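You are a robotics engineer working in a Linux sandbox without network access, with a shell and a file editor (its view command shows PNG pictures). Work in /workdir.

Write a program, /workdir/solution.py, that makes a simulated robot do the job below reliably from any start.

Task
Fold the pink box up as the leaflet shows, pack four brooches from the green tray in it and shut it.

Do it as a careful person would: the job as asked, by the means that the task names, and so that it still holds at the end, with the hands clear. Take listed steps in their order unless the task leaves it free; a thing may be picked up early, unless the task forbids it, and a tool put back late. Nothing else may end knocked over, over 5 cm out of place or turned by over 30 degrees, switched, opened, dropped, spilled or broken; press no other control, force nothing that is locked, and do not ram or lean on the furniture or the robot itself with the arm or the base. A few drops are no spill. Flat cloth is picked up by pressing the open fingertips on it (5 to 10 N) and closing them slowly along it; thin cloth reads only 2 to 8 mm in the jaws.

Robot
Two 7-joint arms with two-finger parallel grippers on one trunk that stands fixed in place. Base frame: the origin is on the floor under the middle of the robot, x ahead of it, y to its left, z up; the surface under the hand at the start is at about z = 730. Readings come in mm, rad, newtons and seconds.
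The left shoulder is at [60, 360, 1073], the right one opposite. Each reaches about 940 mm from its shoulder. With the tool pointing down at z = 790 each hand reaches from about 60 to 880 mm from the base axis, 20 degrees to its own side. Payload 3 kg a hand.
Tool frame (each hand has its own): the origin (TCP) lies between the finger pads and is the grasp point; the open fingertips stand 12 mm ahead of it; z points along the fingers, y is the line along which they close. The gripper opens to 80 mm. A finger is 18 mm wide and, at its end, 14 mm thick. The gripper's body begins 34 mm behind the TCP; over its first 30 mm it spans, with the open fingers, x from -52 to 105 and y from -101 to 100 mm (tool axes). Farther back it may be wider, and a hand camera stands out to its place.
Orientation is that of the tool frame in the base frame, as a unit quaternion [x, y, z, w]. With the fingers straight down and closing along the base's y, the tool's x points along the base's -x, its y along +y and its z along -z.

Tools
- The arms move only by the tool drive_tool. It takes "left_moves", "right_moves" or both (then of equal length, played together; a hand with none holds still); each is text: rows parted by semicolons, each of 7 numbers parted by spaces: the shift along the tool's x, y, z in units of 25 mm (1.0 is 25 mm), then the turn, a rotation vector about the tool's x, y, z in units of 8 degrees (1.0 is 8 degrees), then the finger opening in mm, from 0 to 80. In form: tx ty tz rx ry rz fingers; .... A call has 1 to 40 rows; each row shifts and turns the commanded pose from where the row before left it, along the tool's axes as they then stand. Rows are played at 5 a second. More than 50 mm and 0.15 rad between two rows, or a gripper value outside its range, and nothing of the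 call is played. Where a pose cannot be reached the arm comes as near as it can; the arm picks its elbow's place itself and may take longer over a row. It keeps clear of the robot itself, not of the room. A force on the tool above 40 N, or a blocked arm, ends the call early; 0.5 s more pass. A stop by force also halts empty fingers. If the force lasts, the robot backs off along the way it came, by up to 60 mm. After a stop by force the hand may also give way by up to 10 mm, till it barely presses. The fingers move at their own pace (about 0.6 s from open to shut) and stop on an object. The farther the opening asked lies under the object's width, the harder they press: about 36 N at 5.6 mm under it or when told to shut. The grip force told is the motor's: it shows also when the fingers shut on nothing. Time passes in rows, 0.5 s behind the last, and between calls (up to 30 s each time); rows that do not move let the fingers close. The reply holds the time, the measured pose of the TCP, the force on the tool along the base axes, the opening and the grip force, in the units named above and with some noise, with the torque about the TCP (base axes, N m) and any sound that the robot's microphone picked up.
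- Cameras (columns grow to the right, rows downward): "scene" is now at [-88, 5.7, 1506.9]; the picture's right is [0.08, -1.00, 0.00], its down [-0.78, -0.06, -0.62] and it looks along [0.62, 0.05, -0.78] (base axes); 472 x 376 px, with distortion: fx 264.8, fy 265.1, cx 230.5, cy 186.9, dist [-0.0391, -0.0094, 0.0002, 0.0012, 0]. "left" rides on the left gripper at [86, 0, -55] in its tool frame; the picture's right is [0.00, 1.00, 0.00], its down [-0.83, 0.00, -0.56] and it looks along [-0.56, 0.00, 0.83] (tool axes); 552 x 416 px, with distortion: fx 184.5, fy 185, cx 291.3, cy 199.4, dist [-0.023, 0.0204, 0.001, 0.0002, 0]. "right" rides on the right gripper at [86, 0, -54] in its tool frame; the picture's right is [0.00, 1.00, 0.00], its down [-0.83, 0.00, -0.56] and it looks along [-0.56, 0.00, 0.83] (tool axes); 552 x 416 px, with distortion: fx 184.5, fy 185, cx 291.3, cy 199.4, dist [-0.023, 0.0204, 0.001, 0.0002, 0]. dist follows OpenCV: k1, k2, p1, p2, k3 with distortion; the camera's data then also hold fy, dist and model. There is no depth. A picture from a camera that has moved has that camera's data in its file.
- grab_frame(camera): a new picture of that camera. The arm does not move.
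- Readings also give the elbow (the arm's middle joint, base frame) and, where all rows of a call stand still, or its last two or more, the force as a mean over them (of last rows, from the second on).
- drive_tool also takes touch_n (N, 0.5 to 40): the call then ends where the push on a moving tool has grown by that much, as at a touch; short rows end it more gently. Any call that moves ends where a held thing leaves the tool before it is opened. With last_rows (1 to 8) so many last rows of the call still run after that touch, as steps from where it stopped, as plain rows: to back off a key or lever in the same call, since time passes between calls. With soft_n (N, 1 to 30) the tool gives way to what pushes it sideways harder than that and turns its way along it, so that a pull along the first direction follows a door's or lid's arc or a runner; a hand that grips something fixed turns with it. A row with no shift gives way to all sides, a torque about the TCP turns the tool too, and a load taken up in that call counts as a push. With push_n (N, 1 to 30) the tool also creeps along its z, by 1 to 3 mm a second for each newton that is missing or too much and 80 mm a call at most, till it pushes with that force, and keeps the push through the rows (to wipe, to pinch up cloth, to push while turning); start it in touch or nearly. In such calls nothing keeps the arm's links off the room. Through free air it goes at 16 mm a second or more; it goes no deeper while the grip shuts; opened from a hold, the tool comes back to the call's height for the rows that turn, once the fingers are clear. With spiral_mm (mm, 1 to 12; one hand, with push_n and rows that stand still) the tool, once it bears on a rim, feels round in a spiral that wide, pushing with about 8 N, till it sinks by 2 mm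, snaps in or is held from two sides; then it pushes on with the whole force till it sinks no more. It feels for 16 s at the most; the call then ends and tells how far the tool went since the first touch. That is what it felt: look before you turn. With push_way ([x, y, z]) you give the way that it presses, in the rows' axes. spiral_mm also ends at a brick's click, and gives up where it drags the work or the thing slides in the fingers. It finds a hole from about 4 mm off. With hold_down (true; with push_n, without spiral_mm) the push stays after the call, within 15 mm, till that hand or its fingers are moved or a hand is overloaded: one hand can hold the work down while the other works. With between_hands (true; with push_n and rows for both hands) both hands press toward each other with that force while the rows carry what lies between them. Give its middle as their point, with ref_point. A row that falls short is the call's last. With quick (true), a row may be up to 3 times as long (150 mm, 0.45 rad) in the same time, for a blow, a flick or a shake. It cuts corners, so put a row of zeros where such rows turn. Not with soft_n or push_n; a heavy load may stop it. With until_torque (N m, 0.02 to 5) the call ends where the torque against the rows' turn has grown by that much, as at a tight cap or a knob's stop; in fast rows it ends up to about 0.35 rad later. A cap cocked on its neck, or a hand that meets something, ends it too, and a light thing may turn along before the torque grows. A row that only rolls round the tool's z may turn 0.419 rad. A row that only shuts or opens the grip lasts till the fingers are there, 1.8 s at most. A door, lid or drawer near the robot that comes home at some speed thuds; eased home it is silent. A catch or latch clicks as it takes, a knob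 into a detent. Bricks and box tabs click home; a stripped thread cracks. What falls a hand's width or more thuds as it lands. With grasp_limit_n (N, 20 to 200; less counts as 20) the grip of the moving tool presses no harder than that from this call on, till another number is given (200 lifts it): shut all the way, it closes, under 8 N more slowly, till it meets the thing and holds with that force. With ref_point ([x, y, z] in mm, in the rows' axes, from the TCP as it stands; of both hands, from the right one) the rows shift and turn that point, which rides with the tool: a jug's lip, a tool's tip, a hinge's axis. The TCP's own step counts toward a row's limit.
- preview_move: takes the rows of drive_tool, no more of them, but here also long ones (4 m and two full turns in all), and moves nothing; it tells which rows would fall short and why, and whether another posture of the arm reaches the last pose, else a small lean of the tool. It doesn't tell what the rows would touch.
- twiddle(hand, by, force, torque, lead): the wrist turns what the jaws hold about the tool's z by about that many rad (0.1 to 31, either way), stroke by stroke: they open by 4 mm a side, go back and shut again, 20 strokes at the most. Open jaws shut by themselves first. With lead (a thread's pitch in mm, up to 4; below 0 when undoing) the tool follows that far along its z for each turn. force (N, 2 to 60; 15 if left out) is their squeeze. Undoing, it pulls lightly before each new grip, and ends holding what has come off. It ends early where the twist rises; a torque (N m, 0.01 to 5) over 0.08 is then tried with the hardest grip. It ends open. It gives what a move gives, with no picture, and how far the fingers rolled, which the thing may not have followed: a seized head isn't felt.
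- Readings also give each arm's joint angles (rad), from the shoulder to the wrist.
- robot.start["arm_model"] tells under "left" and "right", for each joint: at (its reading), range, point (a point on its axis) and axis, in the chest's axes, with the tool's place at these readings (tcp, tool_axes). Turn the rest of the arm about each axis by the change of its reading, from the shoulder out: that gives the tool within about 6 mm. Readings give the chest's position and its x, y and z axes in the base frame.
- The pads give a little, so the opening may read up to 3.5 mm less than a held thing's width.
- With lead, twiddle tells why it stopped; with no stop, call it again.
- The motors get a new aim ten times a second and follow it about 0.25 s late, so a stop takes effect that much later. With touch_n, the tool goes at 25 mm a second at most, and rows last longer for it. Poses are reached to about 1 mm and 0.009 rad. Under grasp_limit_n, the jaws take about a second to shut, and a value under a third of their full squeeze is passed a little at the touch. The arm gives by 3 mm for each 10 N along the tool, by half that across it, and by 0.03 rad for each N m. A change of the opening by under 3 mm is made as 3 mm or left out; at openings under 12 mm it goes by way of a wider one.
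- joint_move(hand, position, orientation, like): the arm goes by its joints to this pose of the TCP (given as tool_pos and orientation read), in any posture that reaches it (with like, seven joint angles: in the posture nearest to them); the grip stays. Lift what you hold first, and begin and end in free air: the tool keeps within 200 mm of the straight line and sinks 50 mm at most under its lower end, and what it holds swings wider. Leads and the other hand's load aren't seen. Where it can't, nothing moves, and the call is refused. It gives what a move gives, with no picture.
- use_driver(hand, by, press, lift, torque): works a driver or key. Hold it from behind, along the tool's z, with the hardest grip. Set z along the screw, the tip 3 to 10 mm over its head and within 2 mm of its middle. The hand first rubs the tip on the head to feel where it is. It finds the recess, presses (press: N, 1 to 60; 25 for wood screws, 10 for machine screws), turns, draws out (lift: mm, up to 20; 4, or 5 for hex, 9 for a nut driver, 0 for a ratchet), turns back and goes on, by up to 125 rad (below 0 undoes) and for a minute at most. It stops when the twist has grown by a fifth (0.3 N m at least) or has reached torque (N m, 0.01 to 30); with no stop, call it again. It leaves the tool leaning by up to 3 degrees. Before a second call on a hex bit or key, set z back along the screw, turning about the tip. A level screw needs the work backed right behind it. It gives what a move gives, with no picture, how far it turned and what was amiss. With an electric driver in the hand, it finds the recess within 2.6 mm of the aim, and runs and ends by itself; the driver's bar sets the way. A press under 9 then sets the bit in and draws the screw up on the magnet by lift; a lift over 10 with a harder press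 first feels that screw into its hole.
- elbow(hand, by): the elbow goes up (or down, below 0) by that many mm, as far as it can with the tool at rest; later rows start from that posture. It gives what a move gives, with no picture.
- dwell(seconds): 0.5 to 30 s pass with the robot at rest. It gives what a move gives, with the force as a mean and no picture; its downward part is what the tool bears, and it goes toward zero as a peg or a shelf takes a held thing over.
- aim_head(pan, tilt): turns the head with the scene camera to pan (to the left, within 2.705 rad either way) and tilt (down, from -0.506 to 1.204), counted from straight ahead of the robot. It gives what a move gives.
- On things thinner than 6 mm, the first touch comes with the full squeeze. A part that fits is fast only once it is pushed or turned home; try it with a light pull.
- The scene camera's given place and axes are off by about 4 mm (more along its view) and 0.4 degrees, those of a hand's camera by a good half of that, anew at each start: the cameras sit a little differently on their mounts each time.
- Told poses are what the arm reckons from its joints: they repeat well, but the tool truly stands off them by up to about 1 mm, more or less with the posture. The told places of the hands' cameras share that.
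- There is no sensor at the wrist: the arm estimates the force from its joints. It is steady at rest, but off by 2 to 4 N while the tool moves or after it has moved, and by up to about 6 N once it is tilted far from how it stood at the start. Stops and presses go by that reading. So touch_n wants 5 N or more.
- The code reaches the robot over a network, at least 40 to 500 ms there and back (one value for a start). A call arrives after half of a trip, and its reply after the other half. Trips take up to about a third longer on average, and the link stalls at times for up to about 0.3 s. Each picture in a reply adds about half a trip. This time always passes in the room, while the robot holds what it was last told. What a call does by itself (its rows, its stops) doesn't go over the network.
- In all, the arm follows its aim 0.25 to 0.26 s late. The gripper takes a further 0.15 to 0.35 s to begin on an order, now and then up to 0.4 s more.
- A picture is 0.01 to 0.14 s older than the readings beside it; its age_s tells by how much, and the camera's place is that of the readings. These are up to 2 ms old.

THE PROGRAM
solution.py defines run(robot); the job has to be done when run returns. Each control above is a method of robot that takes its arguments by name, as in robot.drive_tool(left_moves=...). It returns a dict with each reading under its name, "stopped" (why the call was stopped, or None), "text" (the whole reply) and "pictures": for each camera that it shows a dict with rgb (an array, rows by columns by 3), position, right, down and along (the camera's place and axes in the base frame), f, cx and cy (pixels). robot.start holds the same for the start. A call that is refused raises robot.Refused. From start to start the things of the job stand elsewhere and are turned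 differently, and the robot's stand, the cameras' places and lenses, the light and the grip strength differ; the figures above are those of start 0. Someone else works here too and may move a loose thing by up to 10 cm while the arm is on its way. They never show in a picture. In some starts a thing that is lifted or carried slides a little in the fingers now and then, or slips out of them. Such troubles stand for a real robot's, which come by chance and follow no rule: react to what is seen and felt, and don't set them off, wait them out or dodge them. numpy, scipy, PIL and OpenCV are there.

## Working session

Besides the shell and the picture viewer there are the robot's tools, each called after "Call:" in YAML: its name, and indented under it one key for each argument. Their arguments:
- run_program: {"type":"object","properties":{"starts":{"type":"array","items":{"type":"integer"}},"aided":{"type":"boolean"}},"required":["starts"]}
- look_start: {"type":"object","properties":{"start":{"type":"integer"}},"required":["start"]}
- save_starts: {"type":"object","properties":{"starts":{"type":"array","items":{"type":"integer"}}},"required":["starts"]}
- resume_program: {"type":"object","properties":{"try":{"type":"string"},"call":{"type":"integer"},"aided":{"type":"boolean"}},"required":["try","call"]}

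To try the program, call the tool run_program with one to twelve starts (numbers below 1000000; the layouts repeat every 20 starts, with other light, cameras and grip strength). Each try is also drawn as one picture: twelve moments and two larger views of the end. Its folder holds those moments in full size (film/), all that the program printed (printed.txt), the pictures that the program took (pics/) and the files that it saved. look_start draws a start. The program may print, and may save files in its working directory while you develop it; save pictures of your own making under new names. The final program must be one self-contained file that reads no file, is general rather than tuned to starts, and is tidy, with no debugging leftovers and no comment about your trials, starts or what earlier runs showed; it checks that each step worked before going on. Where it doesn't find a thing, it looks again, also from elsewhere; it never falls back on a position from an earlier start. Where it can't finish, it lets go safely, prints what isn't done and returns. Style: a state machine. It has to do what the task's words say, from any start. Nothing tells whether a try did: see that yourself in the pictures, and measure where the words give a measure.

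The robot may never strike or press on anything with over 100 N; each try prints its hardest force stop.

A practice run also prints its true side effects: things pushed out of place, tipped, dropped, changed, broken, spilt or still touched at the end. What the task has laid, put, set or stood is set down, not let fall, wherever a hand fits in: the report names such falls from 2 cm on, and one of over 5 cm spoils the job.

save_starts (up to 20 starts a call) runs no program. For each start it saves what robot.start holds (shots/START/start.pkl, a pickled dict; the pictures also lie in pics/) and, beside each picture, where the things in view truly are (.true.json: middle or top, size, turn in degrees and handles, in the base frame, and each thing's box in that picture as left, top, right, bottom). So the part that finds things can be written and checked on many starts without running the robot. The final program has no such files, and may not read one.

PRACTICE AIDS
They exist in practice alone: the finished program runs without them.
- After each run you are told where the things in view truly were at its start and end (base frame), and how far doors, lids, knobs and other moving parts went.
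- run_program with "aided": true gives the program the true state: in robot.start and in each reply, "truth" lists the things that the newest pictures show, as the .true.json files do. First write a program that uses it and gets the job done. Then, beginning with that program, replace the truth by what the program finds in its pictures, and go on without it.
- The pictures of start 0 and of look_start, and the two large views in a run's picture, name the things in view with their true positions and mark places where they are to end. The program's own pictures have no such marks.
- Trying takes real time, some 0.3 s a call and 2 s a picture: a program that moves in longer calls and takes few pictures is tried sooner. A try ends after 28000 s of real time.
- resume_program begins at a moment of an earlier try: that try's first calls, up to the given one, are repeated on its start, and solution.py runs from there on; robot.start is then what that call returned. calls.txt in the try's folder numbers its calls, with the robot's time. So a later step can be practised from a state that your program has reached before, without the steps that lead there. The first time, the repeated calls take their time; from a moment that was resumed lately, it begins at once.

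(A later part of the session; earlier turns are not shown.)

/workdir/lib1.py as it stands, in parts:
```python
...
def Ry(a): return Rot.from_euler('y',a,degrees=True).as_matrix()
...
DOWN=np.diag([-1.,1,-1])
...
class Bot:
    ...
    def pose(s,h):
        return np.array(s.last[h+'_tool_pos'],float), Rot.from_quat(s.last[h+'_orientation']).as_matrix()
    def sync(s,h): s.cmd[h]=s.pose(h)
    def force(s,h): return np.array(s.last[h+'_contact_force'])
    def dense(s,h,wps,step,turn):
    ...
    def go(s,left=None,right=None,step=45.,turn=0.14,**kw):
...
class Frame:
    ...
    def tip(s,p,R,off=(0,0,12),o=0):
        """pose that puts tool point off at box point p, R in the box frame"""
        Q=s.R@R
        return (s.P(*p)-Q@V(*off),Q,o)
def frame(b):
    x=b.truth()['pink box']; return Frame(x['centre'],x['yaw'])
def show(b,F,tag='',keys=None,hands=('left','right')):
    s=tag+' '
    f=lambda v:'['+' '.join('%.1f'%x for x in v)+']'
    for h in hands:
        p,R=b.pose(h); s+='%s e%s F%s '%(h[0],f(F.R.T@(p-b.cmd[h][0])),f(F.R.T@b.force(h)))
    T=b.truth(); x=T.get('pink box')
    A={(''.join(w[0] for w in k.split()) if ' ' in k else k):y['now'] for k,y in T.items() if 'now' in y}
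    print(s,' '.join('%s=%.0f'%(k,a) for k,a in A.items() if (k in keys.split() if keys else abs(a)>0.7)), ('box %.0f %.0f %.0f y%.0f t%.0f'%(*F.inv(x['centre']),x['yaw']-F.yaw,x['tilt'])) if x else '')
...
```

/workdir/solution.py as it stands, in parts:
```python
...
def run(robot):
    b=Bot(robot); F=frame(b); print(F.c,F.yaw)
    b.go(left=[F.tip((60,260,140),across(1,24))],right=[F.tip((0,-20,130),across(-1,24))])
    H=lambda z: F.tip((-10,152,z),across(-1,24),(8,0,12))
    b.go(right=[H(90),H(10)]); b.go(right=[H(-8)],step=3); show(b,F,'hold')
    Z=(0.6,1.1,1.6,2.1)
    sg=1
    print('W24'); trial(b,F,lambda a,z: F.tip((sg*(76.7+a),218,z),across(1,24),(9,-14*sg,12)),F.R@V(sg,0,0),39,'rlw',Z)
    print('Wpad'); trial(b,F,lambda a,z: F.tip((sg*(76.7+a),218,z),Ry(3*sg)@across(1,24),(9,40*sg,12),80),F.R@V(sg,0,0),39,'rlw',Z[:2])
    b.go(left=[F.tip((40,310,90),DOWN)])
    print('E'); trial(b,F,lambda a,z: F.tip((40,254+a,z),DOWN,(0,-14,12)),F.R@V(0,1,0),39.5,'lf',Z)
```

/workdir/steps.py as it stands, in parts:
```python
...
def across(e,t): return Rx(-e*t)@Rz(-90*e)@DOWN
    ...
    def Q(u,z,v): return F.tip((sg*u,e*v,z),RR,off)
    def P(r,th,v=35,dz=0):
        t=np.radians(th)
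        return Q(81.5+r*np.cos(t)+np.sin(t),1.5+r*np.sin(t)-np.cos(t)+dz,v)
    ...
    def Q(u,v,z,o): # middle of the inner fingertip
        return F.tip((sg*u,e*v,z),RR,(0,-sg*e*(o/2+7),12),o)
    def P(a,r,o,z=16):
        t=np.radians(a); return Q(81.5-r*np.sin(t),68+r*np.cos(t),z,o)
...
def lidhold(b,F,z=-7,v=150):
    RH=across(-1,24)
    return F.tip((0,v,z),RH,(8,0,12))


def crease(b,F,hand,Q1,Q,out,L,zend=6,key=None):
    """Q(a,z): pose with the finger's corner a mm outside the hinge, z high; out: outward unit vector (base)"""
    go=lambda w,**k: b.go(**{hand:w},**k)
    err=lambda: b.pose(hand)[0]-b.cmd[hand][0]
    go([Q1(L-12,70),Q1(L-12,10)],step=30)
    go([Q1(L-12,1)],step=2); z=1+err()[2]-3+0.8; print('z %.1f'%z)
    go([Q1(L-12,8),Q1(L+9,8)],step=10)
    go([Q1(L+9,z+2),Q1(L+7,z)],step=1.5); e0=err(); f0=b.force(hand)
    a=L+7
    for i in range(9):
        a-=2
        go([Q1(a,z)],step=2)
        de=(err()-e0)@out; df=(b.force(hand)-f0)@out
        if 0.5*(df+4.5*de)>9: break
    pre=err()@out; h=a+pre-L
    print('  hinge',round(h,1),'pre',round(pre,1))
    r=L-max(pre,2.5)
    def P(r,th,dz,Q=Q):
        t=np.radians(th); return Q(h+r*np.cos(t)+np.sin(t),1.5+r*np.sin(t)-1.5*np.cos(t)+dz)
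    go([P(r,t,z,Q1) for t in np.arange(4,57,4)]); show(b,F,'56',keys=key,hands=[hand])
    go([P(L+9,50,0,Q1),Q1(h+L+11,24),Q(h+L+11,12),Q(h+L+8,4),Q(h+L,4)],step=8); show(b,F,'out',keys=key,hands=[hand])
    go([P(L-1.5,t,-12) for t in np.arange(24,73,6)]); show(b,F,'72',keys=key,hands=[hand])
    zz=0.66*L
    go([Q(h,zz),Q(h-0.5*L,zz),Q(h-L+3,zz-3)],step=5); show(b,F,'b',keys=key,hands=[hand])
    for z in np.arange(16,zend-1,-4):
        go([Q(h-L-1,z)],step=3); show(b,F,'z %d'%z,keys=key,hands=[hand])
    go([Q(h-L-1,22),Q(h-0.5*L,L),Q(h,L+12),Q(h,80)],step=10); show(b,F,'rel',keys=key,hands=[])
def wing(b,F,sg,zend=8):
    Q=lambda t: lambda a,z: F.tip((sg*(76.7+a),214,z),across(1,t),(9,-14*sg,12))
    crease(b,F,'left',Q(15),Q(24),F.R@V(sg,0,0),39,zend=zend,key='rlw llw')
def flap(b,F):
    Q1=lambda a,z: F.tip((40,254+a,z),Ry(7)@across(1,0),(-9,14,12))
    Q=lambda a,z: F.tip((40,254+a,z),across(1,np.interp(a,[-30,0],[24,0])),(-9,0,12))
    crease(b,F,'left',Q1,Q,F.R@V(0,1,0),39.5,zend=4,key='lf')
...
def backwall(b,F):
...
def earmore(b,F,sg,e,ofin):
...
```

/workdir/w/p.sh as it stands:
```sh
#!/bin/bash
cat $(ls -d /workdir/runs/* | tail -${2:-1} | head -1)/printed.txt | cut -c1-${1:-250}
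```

```bash
cd /workdir; python3 - <<'E'
s=open('steps.py').read()
old=s[s.index("    go([Q1(L-12,70)"):s.index("    pre=err()@out")]
new='''    go([Q1(L-12,70),Q1(L-12,10)],step=30); b.trim(hand)
    go([Q1(L-12,0)],step=2); zt=err()[2]-3+1.0; print('z %.1f'%zt,b.force(hand))
    go([Q1(L-12,8),Q1(L+9,8)],step=10); z=zt-err()[2]
    go([Q1(L+9,z+2),Q1(L+8,z)],step=1.5); e0=err(); f0=b.force(hand)
    a=L+8; s=0
    for i in range(10):
        a-=2
        if s<3: z-=0.6*np.clip(z+err()[2]-zt,-1,1)
        go([Q1(a,z)],step=2)
        de=(err()-e0)@out; df=(b.force(hand)-f0)@out; s=0.5*(df+4.5*de)
        if s>9: break
    print('  real',round(z+err()[2]-zt,1))
'''
s=s.replace(old,new)
s=s.replace("crease(b,F,'left',Q(15),Q(24)","crease(b,F,'left',Q(24),Q(24)").replace("(sg*(76.7+a),214,z)","(sg*(76.7+a),216,z)")
s=s.replace("F.tip((40,254+a,z),Ry(7)@across(1,0),(-9,14,12))","F.tip((40,254+a,z),DOWN,(0,-14,12))")
s=s.replace("go([P(L+9,50,0,Q1),Q1(h+L+11,24),Q(h+L+11,12)","go([P(L+9,50,0,Q1),Q1(h+L+18,30),Q(h+L+18,24),Q(h+L+11,12)")
s=s.replace("return F.tip((0,v,z),RH,(8,0,12))","return F.tip((-10,v,z),RH,(8,0,12))")
open('steps.py','w').write(s)
s=open('lib1.py').read()
s=s.replace("    def force(s,h)","    def trim(s,h): s.cmd[h]=(s.pose(h)[0],s.cmd[h][1])\n    def force(s,h)")
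open('lib1.py','w').write(s)
E
cat > main.py <<'E'
def run(robot):
    b=Bot(robot); F=frame(b); print(F.c,F.yaw)
    b.go(left=[F.tip((60,200,140),across(1,24))],right=[F.tip((0,-60,130),across(-1,24))])
    earmore(b,F,1,1,6); earmore(b,F,-1,1,6)
    b.go(left=[F.tip((60,260,140),across(1,24))],right=[F.tip((0,-20,130),across(-1,24))])
    F=frame(b)
    b.go(right=[lidhold(b,F,90),lidhold(b,F,10)]); b.go(right=[lidhold(b,F,-8)],step=3); show(b,F,'hold')
    wing(b,F,1,12); wing(b,F,-1,12); b.go(left=[F.tip((40,310,90),DOWN)]); flap(b,F)
    b.go(left=[F.tip((0,330,140),across(1,24))],right=[lidhold(b,F,90),F.tip((0,-20,130),across(-1,24))]); show(b,F,'end')
    b.trim('left'); b.trim('right')
    F=frame(b); backwall(b,F)
E
cat lib1.py steps.py main.py > solution.py
```

```text
(no output)
```

Call:
resume_program:
  try: "runs/024_start17"
  call: 81
  aided: true

```text
start 17: the program ran to its end; ended at 336 s after 90 calls; force stops 0; side effects: none; picture: runs/038_start17/film.png
truly, at the start (base frame, mm): pink box middle [526.0, 114.0, 731.0], turned -5.0 degrees; brooch middle [626.0, -287.0, 746.0], turned 38.0 degrees; pink box inside top [526.0, 115.0, 733.0], turned -5.0 degrees; brooch middle [676.0, -232.0, 746.0], turned -42.0 degrees; brooch middle [570.0, -237.0, 746.0], turned 78.0 degrees; brooch middle [620.0, -181.0, 746.0], turned -2.0 degrees; green tray middle [623.0, -234.0, 735.0], turned 138.0 degrees; pink box right side middle [631.0, 104.0, 731.0], turned to -0.0 degrees (shut 90.0, open 0.0); box leaflet middle [878.0, 152.0, 863.0], turned -95.0 degrees; pink box right back ear middle [640.0, 199.0, 731.0], turned to 0.0 degrees (shut 90.0, open 0.0); pink box right front ear middle [622.0, 7.0, 731.0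], turned to -0.0 degrees (shut 90.0, open 0.0); pink box back wall middle [534.0, 210.0, 731.0], turned to -0.0 degrees (shut 90.0, open 0.0); pink box right lid wing middle [638.0, 294.0, 731.0], turned to 0.0 degrees (shut 90.0, open 0.0); pink box front wall middle [517.0, 18.0, 731.0], turned to -0.0 degrees (shut 90.0, open 0.0); pink box wall top middle [514.0, -10.0, 731.0], turned to -0.0 degrees (shut 90.0, open 0.0); pink box lid middle [543.0, 300.0, 731.0], turned to 0.0 degrees (shut 90.0, open 0.0)
truly, at the end (base frame, mm): pink box middle [536.0, 116.0, 731.0], turned -3.0 degrees; brooch middle [626.0, -287.0, 746.0], turned 38.0 degrees; pink box inside top [536.0, 118.0, 733.0], turned -3.0 degrees; brooch middle [676.0, -232.0, 746.0], turned -42.0 degrees; brooch middle [570.0, -237.0, 746.0], turned 78.0 degrees; brooch middle [620.0, -181.0, 746.0], turned -2.0 degrees; pink box wall top middle [532.0, 48.0, 781.0], turned to 84.8 degrees (shut 90.0, open 0.0); pink box inner wall middle [532.0, 52.0, 757.0], turned to 94.3 degrees (shut 90.0, open 0.0); pink box front wall middle [532.0, 45.0, 756.0], turned to 89.4 degrees (shut 90.0, open 0.0); pink box left front ear middle [480.0, 51.0, 756.0], turned to 89.6 degrees (shut 90.0, open 0.0); pink box right front ear middle [584.0, 45.0, 756.0], turned to 89.6 degrees (shut 90.0, open 0.0); pink box right lid wing middle [622.0, 269.0, 816.0], turned to 86.9 degrees (shut 90.0, open 0.0); pink box lid flap middle [547.0, 322.0, 853.0], turned to 96.6 degrees (shut 90.0, open 0.0); pink box left side middle [454.0, 121.0, 756.0], turned to 89.6 degrees (shut 90.0, open 0.0); pink box right side middle [617.0, 112.0, 756.0], turned to 89.6 degrees (shut 90.0, open 0.0); pink box lid middle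 [545.0, 282.0, 799.0], turned to 0.3 degrees (shut 90.0, open 0.0)
truly, parts that move: pink box right side turns from 90 (shut) to 0 (open) degrees: -0 at the start, -0 to 89.8 on the way, 89.6 at the end; pink box right back ear turns from 90 (shut) to 0 (open) degrees: 0 at the start, 0 to 172 on the way, 89.5 at the end; pink box right front ear turns from 90 (shut) to 0 (open) degrees: -0 at the start, -0 to 90 on the way, 89.6 at the end; pink box back wall turns from 90 (shut) to 0 (open) degrees: -0 at the start, -0.1 to 88.8 on the way, 88.8 at the end; pink box right lid wing turns from 90 (shut) to 0 (open) degrees: 0 at the start, 0 to 166.9 on the way, 86.9 at the end; pink box front wall turns from 90 (shut) to 0 (open) degrees: -0 at the start, -0 to 90.5 on the way, 89.4 at the end; pink box wall top turns from 90 (shut) to 0 (open) degrees: -0 at the start, -0 to 85.9 on the way, 84.8 at the end; pink box lid turns from 90 (shut) to 0 (open) degrees: 0 at the start, -0.2 to 14 on the way, 0.3 at the end
 -0.1 0.8] F[-4.0 0.7 3.6]  llw=159 rlw=87 box 2 1 2 y-1 t0
z 12 l e[1.2 0.2 1.5] F[0.8 1.0 3.3]  llw=164 rlw=87 box 2 1 2 y-1 t0
rel  llw=87 rlw=87 box 2 1 2 y-1 t0
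z 1.2 [-1.7  3.6  9.8]
  real 0.7
  hinge -0.9 pre 3.1
56 l e[-0.1 2.2 1.1] F[-0.6 10.6 1.6]  lf=52 box 0 0 2 y-1 t0
out l e[-0.5 -0.4 0.2] F[-0.5 3.5 -0.6]  lf=22 box 0 0 2 y-1 t0
72 l e[-0.0 1.3 1.3] F[0.8 7.1 3.9]  lf=70 box 0 0 2 y-2 t0
b l e[0.5 -1.2 0.5] F[2.3 3.3 2.4]  lf=151 box 0 0 2 y-2 t0
z 16 l e[0.4 -0.3 0.6] F[0.7 0.3 4.4]  lf=166 box 0 0 2 y-2 t0
z 12 l e[0.4 -0.8 1.9] F[-1.2 0.3 5.8]  lf=172 box 0 0 2 y-2 t0
z 8 l e[0.4 -0.9 5.6] F[-4.8 -0.6 16.2]  lf=172 box 0 0 2 y-2 t0
z 4 l e[0.4 -0.9 9.4] F[-8.0 -1.6 27.5]  lf=172 box 0 0 2 y-2 t0
rel  lf=97 box 0 0 2 y-2 t0
end l e[0.1 -1.0 -0.2] F[0.9 0.2 -0.7] r e[0.0 0.8 1.8] F[0.2 -1.7 0.7]  wt=86 iw=94 fw=89 rfe=90 rs=90 ls=90 lf=97 rbe=89 lbe=91 box -1 -0 2 y-2 t0
pinch o9.5 l e[-0.4 0.5 0.3] F[0.2 0.4 0.6] r e[-0.0 -0.5 -0.3] F[0.5 0.3 1.2]  lf=97 box 1 0 2 y0 t0
tipped l e[-0.5 0.5 0.4] F[0.2 1.3 0.5] r e[-0.3 -0.2 -0.1] F[-0.1 -0.1 0.3]  lf=97 box 0 -3 19 y0 t14
under l e[0.4 0.3 0.3] F[1.1 1.9 1.1] r e[0.0 -0.3 -0.1] F[-0.2 -0.1 0.1]  lf=97 lid=-0 box 1 -3 19 y0 t14
down l e[0.3 0.6 0.1] F[0.8 2.7 0.6] r e[-0.5 -1.0 -0.1] F[-0.0 -1.5 0.1]  lf=97 lid=7 box 1 -1 3 y0 t1
g 32 l e[-0.5 0.5 0.9] F[0.5 3.2 -1.5] r e[-0.4 -1.0 -0.1] F[0.1 -2.1 0.3]  lf=97 lid=14 box 1 -1 3 y0 t1
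g 52 l e[-0.2 1.0 0.1] F[0.5 3.2 -1.7] r e[-0.4 -0.8 -0.1] F[0.6 -1.2 -0.4]  lf=97 lid=12 box 1 -1 3 y0 t1
g 72 l e[-0.4 0.8 -0.1] F[0.2 3.4 -0.4] r e[-0.4 -0.8 0.1] F[0.3 -1.6 -0.1]  lf=97 lid=11 box 1 0 4 y0 t2
at 100 120 l e[0.0 0.9 -0.1] F[-0.3 2.8 -0.2] r e[-0.3 -0.9 0.0] F[0.2 -1.8 -0.3]  lid=10 lf=97 box 1 0 4 y0 t2
at 92 90 l e[0.2 1.4 0.5] F[1.2 1.8 0.5] r e[-0.3 -0.9 0.1] F[0.2 -1.7 -0.3]  lid=7 bw=71 box 1 -1 4 y0 t2
at 84 65 l e[0.1 1.4 0.0] F[0.4 2.5 0.5] r e[-0.4 -0.9 0.1] F[0.1 -2.0 -0.4]  bw=75 lid=3 box 1 -1 4 y0 t1
at 78 60 l e[0.2 1.8 0.4] F[1.1 3.3 0.3] r e[-0.4 -1.0 0.0] F[0.3 -2.6 -0.4]  bw=80 lid=3 box 1 -1 3 y0 t1
at 73 58 l e[0.2 1.6 0.5] F[0.5 4.3 -0.6] r e[-0.4 -0.9 -0.1] F[0.3 -2.4 -0.5]  bw=85 lid=2 box 1 -1 3 y0 t1
at 70 58 l e[0.2 1.6 -0.2] F[-0.3 4.3 -1.1] r e[-0.4 -1.1 -0.1] F[0.1 -2.6 -0.4]  bw=89 lid=2 box 1 -1 3 y0 t1
rel l e[-0.3 1.1 0.2] F[1.4 0.2 -1.3] r e[-0.4 -0.8 -0.1] F[0.3 -0.8 -0.1]  lf=97 lid=0 box 1 -1 2 y0 t0
free l e[-0.1 0.9 0.0] F[1.4 0.4 -1.4] r e[-0.7 -1.1 -0.3] F[1.0 -0.3 -0.8]  lf=97 lid=0 box 1 -1 1 y0 t0
```

```bash
cd /workdir; w/p.sh 100 | sed -n 10,36p;  python3 w/arm.py runs/038_start17 12; tail -20 runs/038_start17/calls.txt | cut -d' ' -f1,2 | tr '\n' ';'
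```

```text
hold l e[-1.1 -0.1 -0.2] F[1.4 0.7 0.8] r e[0.9 0.6 11.2] F[-2.4 -6.1 14.2]  lbe=91 rbe=90 ls=90 rs=
z 1.4 [-0.8 -0.4  6.7]
  real 0.7
  hinge 1.6 pre 3.6
56 l e[3.2 2.3 1.5] F[6.8 4.1 0.1]  rlw=50 llw=0 box 1 2 2 y0 t0
out l e[-0.2 -0.1 0.2] F[1.0 1.2 -0.4]  rlw=21 llw=0 box 1 2 2 y0 t0
72 l e[1.8 -0.2 2.2] F[6.1 -2.0 1.7]  rlw=67 llw=0 box 1 2 2 y0 t0
b l e[1.3 0.3 0.9] F[4.1 0.5 1.8]  rlw=148 llw=0 box 2 2 2 y1 t0
z 16 l e[0.7 0.3 0.2] F[2.2 1.7 1.2]  rlw=160 llw=0 box 2 2 2 y1 t0
z 12 l e[-0.7 0.3 -0.1] F[0.1 2.2 3.5]  rlw=167 llw=0 box 2 2 2 y1 t0
rel  rlw=87 llw=0 box 2 2 2 y1 t0
z 1.0 [-2.7  1.3 10.5]
  real -0.6
  hinge -3.2 pre 2.8
56 l e[-1.7 1.0 0.6] F[-7.2 0.7 1.7]  llw=48 rlw=87 box 3 1 2 y-1 t0
out l e[0.2 0.4 -0.4] F[-2.0 1.2 0.4]  llw=20 rlw=87 box 3 1 2 y-1 t0
72 l e[-1.2 0.1 1.7] F[-7.8 1.8 5.9]  llw=66 rlw=87 box 3 1 2 y-1 t0
b l e[-0.8 -0.0 -0.2] F[-4.2 2.1 0.5]  llw=148 rlw=87 box 2 1 2 y-1 t0
z 16 l e[-0.1 -0.1 0.8] F[-4.0 0.7 3.6]  llw=159 rlw=87 box 2 1 2 y-1 t0
z 12 l e[1.2 0.2 1.5] F[0.8 1.0 3.3]  llw=164 rlw=87 box 2 1 2 y-1 t0
rel  llw=87 rlw=87 box 2 1 2 y-1 t0
z 1.2 [-1.7  3.6  9.8]
  real 0.7
  hinge -0.9 pre 3.1
56 l e[-0.1 2.2 1.1] F[-0.6 10.6 1.6]  lf=52 box 0 0 2 y-1 t0
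out l e[-0.5 -0.4 0.2] F[-0.5 3.5 -0.6]  lf=22 box 0 0 2 y-1 t0
72 l e[-0.0 1.3 1.3] F[0.8 7.1 3.9]  lf=70 box 0 0 2 y-2 t0
152 301.9;153 304.7;154 307.6;155 311.4;156 312.5;157 314.3;158 316.2;159 317.6;160 319.6;161 321.1;162 322.7;163 324.2;164 325.8;165 327.2;166 328.5;167 329.3;168 330.1;169 330.9;170 334.1;171 336.3;
```

```bash
cd /workdir; ls; cat lib1.py; echo ------; cat steps.py; echo ------; cat main.py
```

```text
lib0.py
lib1.py
main.py
pics
runs
shots
solution.py
start0
steps.py
tools.py
w
import numpy as np, cv2, pickle
from scipy.spatial.transform import Rotation as Rot
def Rz(a): return Rot.from_euler('z',a,degrees=True).as_matrix()
def Ry(a): return Rot.from_euler('y',a,degrees=True).as_matrix()
def Rx(a): return Rot.from_euler('x',a,degrees=True).as_matrix()
DOWN=np.diag([-1.,1,-1])
V=lambda *a: np.array(a,float)
np.set_printoptions(precision=1,suppress=True,linewidth=200)
class Bot:
    def __init__(s,robot):
        s.r=robot; s.last=robot.start; s.cmd={}; s.open={}
        for h in ('left','right'): s.sync(h); s.open[h]=min(80,max(0,robot.start[h+'_opening']))
    def pose(s,h):
        return np.array(s.last[h+'_tool_pos'],float), Rot.from_quat(s.last[h+'_orientation']).as_matrix()
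    def sync(s,h): s.cmd[h]=s.pose(h)
    def trim(s,h): s.cmd[h]=(s.pose(h)[0],s.cmd[h][1])
    def force(s,h): return np.array(s.last[h+'_contact_force'])
    def dense(s,h,wps,step,turn):
        p,R=s.cmd[h]; out=[]
        for (q,Q,o) in wps:
            q=np.array(q,float)
            rv=Rot.from_matrix(R.T@Q).as_rotvec()
            n=max(1,int(np.ceil(max(np.linalg.norm(q-p)/step,np.linalg.norm(rv)/turn)-1e-6)))
            for i in range(1,n+1):
                out.append((p+(q-p)*i/n,R@Rot.from_rotvec(rv*i/n).as_matrix(),o))
            p,R=q,Q
        return out
    def go(s,left=None,right=None,step=45.,turn=0.14,**kw):
        paths={h:s.dense(h,w,step,turn) for h,w in (('left',left),('right',right)) if w}
        n=max(len(p) for p in paths.values())
        for p in paths.values(): p+= [p[-1]]*(n-len(p))
        for i in range(0,n,40):
            args={}
            for h,path in paths.items():
                p,R=s.cmd[h]; rows=[]
                for q,Q,o in path[i:i+40]:
                    rows.append(list(R.T@(q-p)/25)+list(np.degrees(Rot.from_matrix(R.T@Q).as_rotvec())/8)+[o]); p,R=q,Q
                s.cmd[h]=(p,R); s.open[h]=o
                args[h+'_moves']='; '.join(' '.join('%.5f'%v for v in r) for r in rows)
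            s.last=s.r.drive_tool(**args,**kw)
            with open('log.pkl','ab') as f: pickle.dump(({k:v for k,v in s.last.items() if k!='pictures'},dict(s.cmd)),f)
            for h in paths:
                e=np.linalg.norm(s.pose(h)[0]-s.cmd[h][0])
                if e>4+0.8*np.linalg.norm(s.force(h)): print('SHORT',h,round(e,1)); s.sync(h)
            if s.last['stopped'] or 'out of reach' in s.last['text']:
                print('STOPPED',(s.last['stopped'] or '')[:110])
                for h in (('left','right') if s.last['stopped'] else paths): s.sync(h)
                break
        for l in s.last['text'].split('\n'):
            if not l.startswith(('t:','left_','right_','chest','head','left joints','right joints','stops so far','stopped in')): print('  >>',l)
        return s.last
    def truth(s):
        return {x['name'].replace('pink box ',''):x for x in s.last['truth']}
    def angles(s):
        return ' '.join('%s=%d'%(''.join(w[0] for w in k.split()) if ' ' in k else k,x['now']) for k,x in s.truth().items() if 'now' in x)
class Frame:
    def __init__(s,c,yaw): s.c=V(c[0],c[1],730); s.yaw=yaw; s.R=Rz(yaw)
    def P(s,*p): return s.c+s.R@V(*p)
    def inv(s,p): return s.R.T@(np.array(p,float)-s.c)
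    def tip(s,p,R,off=(0,0,12),o=0):
        """pose that puts tool point off at box point p, R in the box frame"""
        Q=s.R@R
        return (s.P(*p)-Q@V(*off),Q,o)
def frame(b):
    x=b.truth()['pink box']; return Frame(x['centre'],x['yaw'])
def show(b,F,tag='',keys=None,hands=('left','right')):
    s=tag+' '
    f=lambda v:'['+' '.join('%.1f'%x for x in v)+']'
    for h in hands:
        p,R=b.pose(h); s+='%s e%s F%s '%(h[0],f(F.R.T@(p-b.cmd[h][0])),f(F.R.T@b.force(h)))
    T=b.truth(); x=T.get('pink box')
    A={(''.join(w[0] for w in k.split()) if ' ' in k else k):y['now'] for k,y in T.items() if 'now' in y}
    print(s,' '.join('%s=%.0f'%(k,a) for k,a in A.items() if (k in keys.split() if keys else abs(a)>0.7)), ('box %.0f %.0f %.0f y%.0f t%.0f'%(*F.inv(x['centre']),x['yaw']-F.yaw,x['tilt'])) if x else '')
def rowtext(p,R,wps):
    rows=[]
    for q,Q,o in wps:
        rows.append(list(R.T@(q-p)/25)+list(np.degrees(Rot.from_matrix(R.T@Q).as_rotvec())/8)+[o]); p,R=q,Q
    return '; '.join(' '.join('%.5f'%v for v in r) for r in rows)
def preview(b,h,wps):
    r=b.r.preview_move(**{h+'_moves':rowtext(*b.cmd[h],wps)})
    return r['text']
def look(b,*cams):
    for c in cams: b.r.grab_frame(camera=c)
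------
HAND={1:'left',-1:'right'}
def across(e,t): return Rx(-e*t)@Rz(-90*e)@DOWN
def along(e,t): return Rx(-e*t)@DOWN
def both(b,e,mine,other,**kw): return b.go(**{HAND[e]:mine,HAND[-e]:other},**kw)
def one(b,e,w,**kw): return b.go(**{HAND[e]:w},**kw)
def side(b,F,sg,top=174):
    e=sg
    RH=along(-e,22); offh=(0,-e*14,12); H=(-sg*30,-e*32)
    RR=across(e,24); off=(8,-14*sg*e,11)
    def Q(u,z,v): return F.tip((sg*u,e*v,z),RR,off)
    def P(r,th,v=35,dz=0):
        t=np.radians(th)
        return Q(81.5+r*np.cos(t)+np.sin(t),1.5+r*np.sin(t)-np.cos(t)+dz,v)
    both(b,e,[F.tip((sg*100,e*170,130),RR,off)],[F.tip((H[0],-e*170,130),RH,offh)])
    both(b,e,[P(58,0,dz=80)],[F.tip((*H,80),RH,offh)])
    both(b,e,[P(58,0,dz=10)],[F.tip((*H,10),RH,offh)])
    both(b,e,[P(52,0)],[F.tip((*H,-7),RH,offh)],step=3)
    one(b,e,[P(45,0)],step=2); show(b,F,'pre')
    one(b,e,[P(45,t) for t in np.arange(3,61,3)]); show(b,F,'60',hands=[HAND[e]])
    one(b,e,[Q(135,38,35),Q(138,10,50),Q(125,10,50),Q(112,24,50),Q(95,33,50)]+[P(np.interp(t,[80,130],[37,43]),t,50) for t in np.arange(80,top+1,5)]+[P(43,top,50)],step=6); show(b,F,'top',hands=[HAND[e]])
    one(b,e,[P(42,t,50) for t in np.arange(top,74,-10)]+[Q(100,45,50)],step=8); show(b,F,'  rel',hands=[])
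    both(b,e,[Q(100,90,50),Q(100,110,150)],[F.tip((*H,80),RH,offh),F.tip((H[0],-e*150,110),RH,offh)])
def ear(b,F,sg,e):
    RH=across(-e,20); RR=across(e,20)
    def Hd(u,z,o,v=40): return F.tip((sg*u,-e*v,z),RH,(0,0,0),o)
    def Q(u,v,z,o): # middle of the inner fingertip
        return F.tip((sg*u,e*v,z),RR,(0,-sg*e*(o/2+7),12),o)
    def P(a,r,o,z=16):
        t=np.radians(a); return Q(81.5-r*np.sin(t),68+r*np.cos(t),z,o)
    both(b,e,[P(-80,40,14,90)],[Hd(81.5,90,30)])
    both(b,e,[P(-80,40,14)],[Hd(81.5,34,30)],step=20)
    one(b,-e,[Hd(81.5,34,0)]*3); show(b,F,'held',hands=[])
    one(b,e,[P(a,40,np.interp(a,[-20,20,90],[14,20,56])) for a in np.arange(-70,131,10)]); show(b,F,'130',hands=[HAND[e]])
    one(b,e,[P(a,40,np.interp(a,[-20,20,90],[14,20,56])) for a in (120,105,90,75)]+[P(60,42,44,30),P(60,42,44,90)],step=20); show(b,F,'rel',hands=[])
    one(b,-e,[Hd(81.5,34,30)]*3+[Hd(81.5,90,30)],step=15)
def front(b,F,sg=1,U=42):
    RH=across(1,22)
    def Hd(u,z,o,v=40): return F.tip((sg*u,v,z),RH,(0,0,0),o)
    def Q(v,z,tilt,o=0): return F.tip((U,v,z),Rx(tilt)@DOWN,(0,o/2+14,12),o)
    def T(th,r=103):
        t=np.radians(th); return Q(-71.5-r*np.cos(t)-np.interp(th,[10,40],[1,0]),1.5+r*np.sin(t)-12,np.interp(th,[10,40],[5,25]))
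    b.go(left=[Hd(82,100,30,100)],right=[Q(-195,120,5)])
    b.go(left=[Hd(82,90,30),Hd(82,34,30)],right=[Q(-190,15,5)],step=20)
    b.go(left=[Hd(82,34,0)]*3); show(b,F,'held')
    b.go(left=[Hd(82,54,0)],right=[Q(-186,4,5)],step=5); show(b,F,'up')
    b.go(right=[T(8)],step=3); show(b,F,'8')
    b.go(left=[Hd(82,z,0) for z in np.linspace(52,33,8)],right=[T(t) for t in np.arange(9,31,3)]); show(b,F,'30')
    b.go(right=[T(t) for t in np.arange(33,51,3)]); show(b,F,'50')
    b.go(right=[T(t) for t in np.arange(51,76,3)]); show(b,F,'75')
    b.go(right=[Q(-72.5,82,25)],step=4); show(b,F,'90')
def roll(b,F):
    def S(psi,r=30):
        tilt=np.interp(psi,[-60,-10,90],[0,22,25]); t=np.radians(tilt); a=np.radians(psi)
        k=np.radians(np.interp(psi,[0,90],[0,90]))
        hinge=V(-71.5+7*np.cos(k),50.5+7*np.sin(k))
        d=V(np.cos(a),np.sin(a)); n=V(-np.sin(a),np.cos(a)); y=V(np.cos(t),np.sin(t))
        mid=hinge+d*r+n*(1.5+7*abs(y@n))
        pad=mid-7*y
        o=float(np.clip((pad[0]+73.5)/np.cos(t),40 if psi>10 else 0,80)) if psi<70 else 20
        return F.tip((42,pad[0],pad[1]),Rx(tilt)@DOWN,(0,o/2,12),o)
    for a0,a1 in ((90,60),(60,30),(30,0),(0,-30),(-30,-60),(-60,-80)):
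        b.go(right=[S(p,33) for p in np.arange(a0-5,a1-1,-5)]); show(b,F,'psi %d o %.0f'%(a1,b.last['right_opening']))
        if a1==0:
            RH=across(1,22)
            b.go(left=[F.tip((82,40,34),RH,(0,0,0),30)]*3+[F.tip((82,40,90),RH,(0,0,0),30),F.tip((82,150,120),RH,(0,0,0),30)],step=25); show(b,F,'free')
    b.go(right=[F.tip((42,-68,14),DOWN,(0,0,12),o) for o in (14,14,14,0,0,0)]); show(b,F,'shut o %.1f'%b.last['right_opening'])
    b.go(right=[F.tip((42,-68,14),DOWN,(0,0,12),o) for o in (40,40,40)]); show(b,F,'open')
def lidhold(b,F,z=-7,v=150):
    RH=across(-1,24)
    return F.tip((-10,v,z),RH,(8,0,12))


def crease(b,F,hand,Q1,Q,out,L,zend=6,key=None):
    """Q(a,z): pose with the finger's corner a mm outside the hinge, z high; out: outward unit vector (base)"""
    go=lambda w,**k: b.go(**{hand:w},**k)
    err=lambda: b.pose(hand)[0]-b.cmd[hand][0]
    go([Q1(L-12,70),Q1(L-12,10)],step=30); b.trim(hand)
    go([Q1(L-12,0)],step=2); zt=err()[2]-3+1.0; print('z %.1f'%zt,b.force(hand))
    go([Q1(L-12,8),Q1(L+9,8)],step=10); z=zt-err()[2]
    go([Q1(L+9,z+2),Q1(L+8,z)],step=1.5); e0=err(); f0=b.force(hand)
    a=L+8; s=0
    for i in range(10):
        a-=2
        if s<3: z-=0.6*np.clip(z+err()[2]-zt,-1,1)
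        go([Q1(a,z)],step=2)
        de=(err()-e0)@out; df=(b.force(hand)-f0)@out; s=0.5*(df+4.5*de)
        if s>9: break
    print('  real',round(z+err()[2]-zt,1))
    pre=err()@out; h=a+pre-L
    print('  hinge',round(h,1),'pre',round(pre,1))
    r=L-max(pre,2.5)
    def P(r,th,dz,Q=Q):
        t=np.radians(th); return Q(h+r*np.cos(t)+np.sin(t),1.5+r*np.sin(t)-1.5*np.cos(t)+dz)
    go([P(r,t,z,Q1) for t in np.arange(4,57,4)]); show(b,F,'56',keys=key,hands=[hand])
    go([P(L+9,50,0,Q1),Q1(h+L+18,30),Q(h+L+18,24),Q(h+L+11,12),Q(h+L+8,4),Q(h+L,4)],step=8); show(b,F,'out',keys=key,hands=[hand])
    go([P(L-1.5,t,-12) for t in np.arange(24,73,6)]); show(b,F,'72',keys=key,hands=[hand])
    zz=0.66*L
    go([Q(h,zz),Q(h-0.5*L,zz),Q(h-L+3,zz-3)],step=5); show(b,F,'b',keys=key,hands=[hand])
    for z in np.arange(16,zend-1,-4):
        go([Q(h-L-1,z)],step=3); show(b,F,'z %d'%z,keys=key,hands=[hand])
    go([Q(h-L-1,22),Q(h-0.5*L,L),Q(h,L+12),Q(h,80)],step=10); show(b,F,'rel',keys=key,hands=[])
def wing(b,F,sg,zend=8):
    Q=lambda t: lambda a,z: F.tip((sg*(76.7+a),216,z),across(1,t),(9,-14*sg,12))
    crease(b,F,'left',Q(24),Q(24),F.R@V(sg,0,0),39,zend=zend,key='rlw llw')
def flap(b,F):
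    Q1=lambda a,z: F.tip((40,254+a,z),DOWN,(0,-14,12))
    Q=lambda a,z: F.tip((40,254+a,z),across(1,np.interp(a,[-30,0],[24,0])),(-9,0,12))
    crease(b,F,'left',Q1,Q,F.R@V(0,1,0),39.5,zend=4,key='lf')
def fronthold(F,z,u=-25): return F.tip((u,-70,z),across(-1,28),(9,0,12))
def lidpose(F,tb,tl,s,t,lift=0,u=53,o=80):
    a=np.radians(tb+tl); d=V(np.cos(a),np.sin(a)); n=V(np.sin(a),-np.cos(a))
    p=V(71.5,1.5)+49*V(np.cos(np.radians(tb)),np.sin(np.radians(tb)))+(1.5+lift)*n
    upper=tb+tl<180-t
    p=p+d*(s if upper else s-18)
    return F.tip((u,*p),across(1,t),(-9 if upper else 9,-(o/2+7),12),o)
def raise_wing(b,F):
    def W(al,o,up=0):
        p=V(0,71.5,1.5)+Rx(al)@V(78,134,24+up)
        return F.tip(p,across(1,22-0.8*al),(0,0,0),o)
    b.go(left=[W(0,30,70)],right=[fronthold(F,100),fronthold(F,60)])
    b.go(left=[W(0,30)],step=20); b.go(right=[fronthold(F,45)],step=3)
    b.go(left=[W(0,0)]*3); show(b,F,'pinch',keys='bw lid rlw lf')
    for a0 in (0,15,30):
        b.go(left=[W(a,0) for a in np.arange(a0+3,a0+16,3)]); show(b,F,'al %d'%(a0+15),keys='bw lid rlw lf')
    b.go(left=[W(45,0),W(40,0),W(35,0),W(30,0),W(25,0)]);show(b,F,'back',keys='bw lid rlw lf')
    b.go(left=[W(25,30)]*3+[W(25,30,60)],step=20); show(b,F,'free',keys='bw lid rlw lf')
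def backwall(b,F):
    K='bw lid lf'
    def H(phi,o,up=0):
        R=Rx(phi); return F.tip(V(0,-73,0)+R@V(0,5,34+up),R@DOWN,(0,0,0),o)
    def C(v,z,t=30): return F.tip((100,v,z),across(1,t),(-9,0,12),80)
    def A(r,g,t=30): return C(71.5+r*np.cos(np.radians(g)),1.5+r*np.sin(np.radians(g)),t)
    b.go(left=[C(285,100),C(285,35)],right=[H(0,30,60)])
    b.go(right=[H(0,30)],step=20); b.go(right=[H(0,0)]*3); show(b,F,'pinch o%.1f'%b.last['right_opening'],keys=K)
    b.go(right=[H(p,0) for p in range(2,16,2)]); show(b,F,'tipped',keys=K)
    b.go(left=[C(236,35)],step=15); show(b,F,'under',keys=K)
    b.go(right=[H(p,0) for p in range(12,-1,-2)]); show(b,F,'down',keys=K)
    for g0 in (12,32,52):
        b.go(left=[A(np.interp(g,[12,60,80],[168,158,150]),g) for g in np.arange(g0+4,g0+21,4)]); show(b,F,'g %d'%(g0+20),keys=K)
    for v,z in ((100,120),(92,90),(84,65),(78,60),(73,58),(70,58)):
        b.go(left=[C(v,z)],step=8); show(b,F,'at %d %d'%(v,z),keys=K)
    b.go(left=[C(100,90),C(160,120),C(230,130)],step=15); show(b,F,'rel',keys=K)
    b.go(right=[H(0,30)]*3+[H(0,30,60)],step=20); show(b,F,'free',keys=K)
def earmore(b,F,sg,e,ofin):
    RH=across(-e,20); RR=across(e,20); K='rbe lbe rs ls'
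    def Hd(u,z,o,v=35): return F.tip((sg*u,-e*v,z),RH,(0,0,0),o)
    def Q(u,v,z,o): return F.tip((sg*u,e*v,z),RR,(0,-sg*e*(o/2+7),12),o)
    def P(a,r,o,z=16):
        t=np.radians(a); return Q(81.5-r*np.sin(t),68+r*np.cos(t),z,o)
    both(b,e,[P(45,40,36,90)],[Hd(81.5,90,30)])
    both(b,e,[P(45,40,36)],[Hd(81.5,34,30)],step=20)
    one(b,-e,[Hd(81.5,34,0)]*3); show(b,F,'held',keys=K,hands=[])
    one(b,e,[P(a,40,np.interp(a,[-20,20,90],[14,20,56])) for a in np.arange(50,131,10)]); show(b,F,'130',keys=K,hands=[HAND[e]])
    one(b,e,[Q(83-ofin-7,42,16,ofin)]*3,step=5); show(b,F,'pinch %.1f'%b.last['left_opening'],keys=K,hands=[HAND[e]])
    one(b,e,[P(130,40,56)]*3+[P(a,40,np.interp(a,[-20,20,90],[14,20,56])) for a in (120,105,90,75)]+[P(60,42,44,30),P(60,42,44,90)],step=20); show(b,F,'rel',keys=K,hands=[])
    one(b,-e,[Hd(81.5,34,30)]*3+[Hd(81.5,90,30)],step=15)
------
def run(robot):
    b=Bot(robot); F=frame(b); print(F.c,F.yaw)
    b.go(left=[F.tip((60,200,140),across(1,24))],right=[F.tip((0,-60,130),across(-1,24))])
    earmore(b,F,1,1,6); earmore(b,F,-1,1,6)
    b.go(left=[F.tip((60,260,140),across(1,24))],right=[F.tip((0,-20,130),across(-1,24))])
    F=frame(b)
    b.go(right=[lidhold(b,F,90),lidhold(b,F,10)]); b.go(right=[lidhold(b,F,-8)],step=3); show(b,F,'hold')
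    wing(b,F,1,12); wing(b,F,-1,12); b.go(left=[F.tip((40,310,90),DOWN)]); flap(b,F)
    b.go(left=[F.tip((0,330,140),across(1,24))],right=[lidhold(b,F,90),F.tip((0,-20,130),across(-1,24))]); show(b,F,'end')
    b.trim('left'); b.trim('right')
    F=frame(b); backwall(b,F)
```

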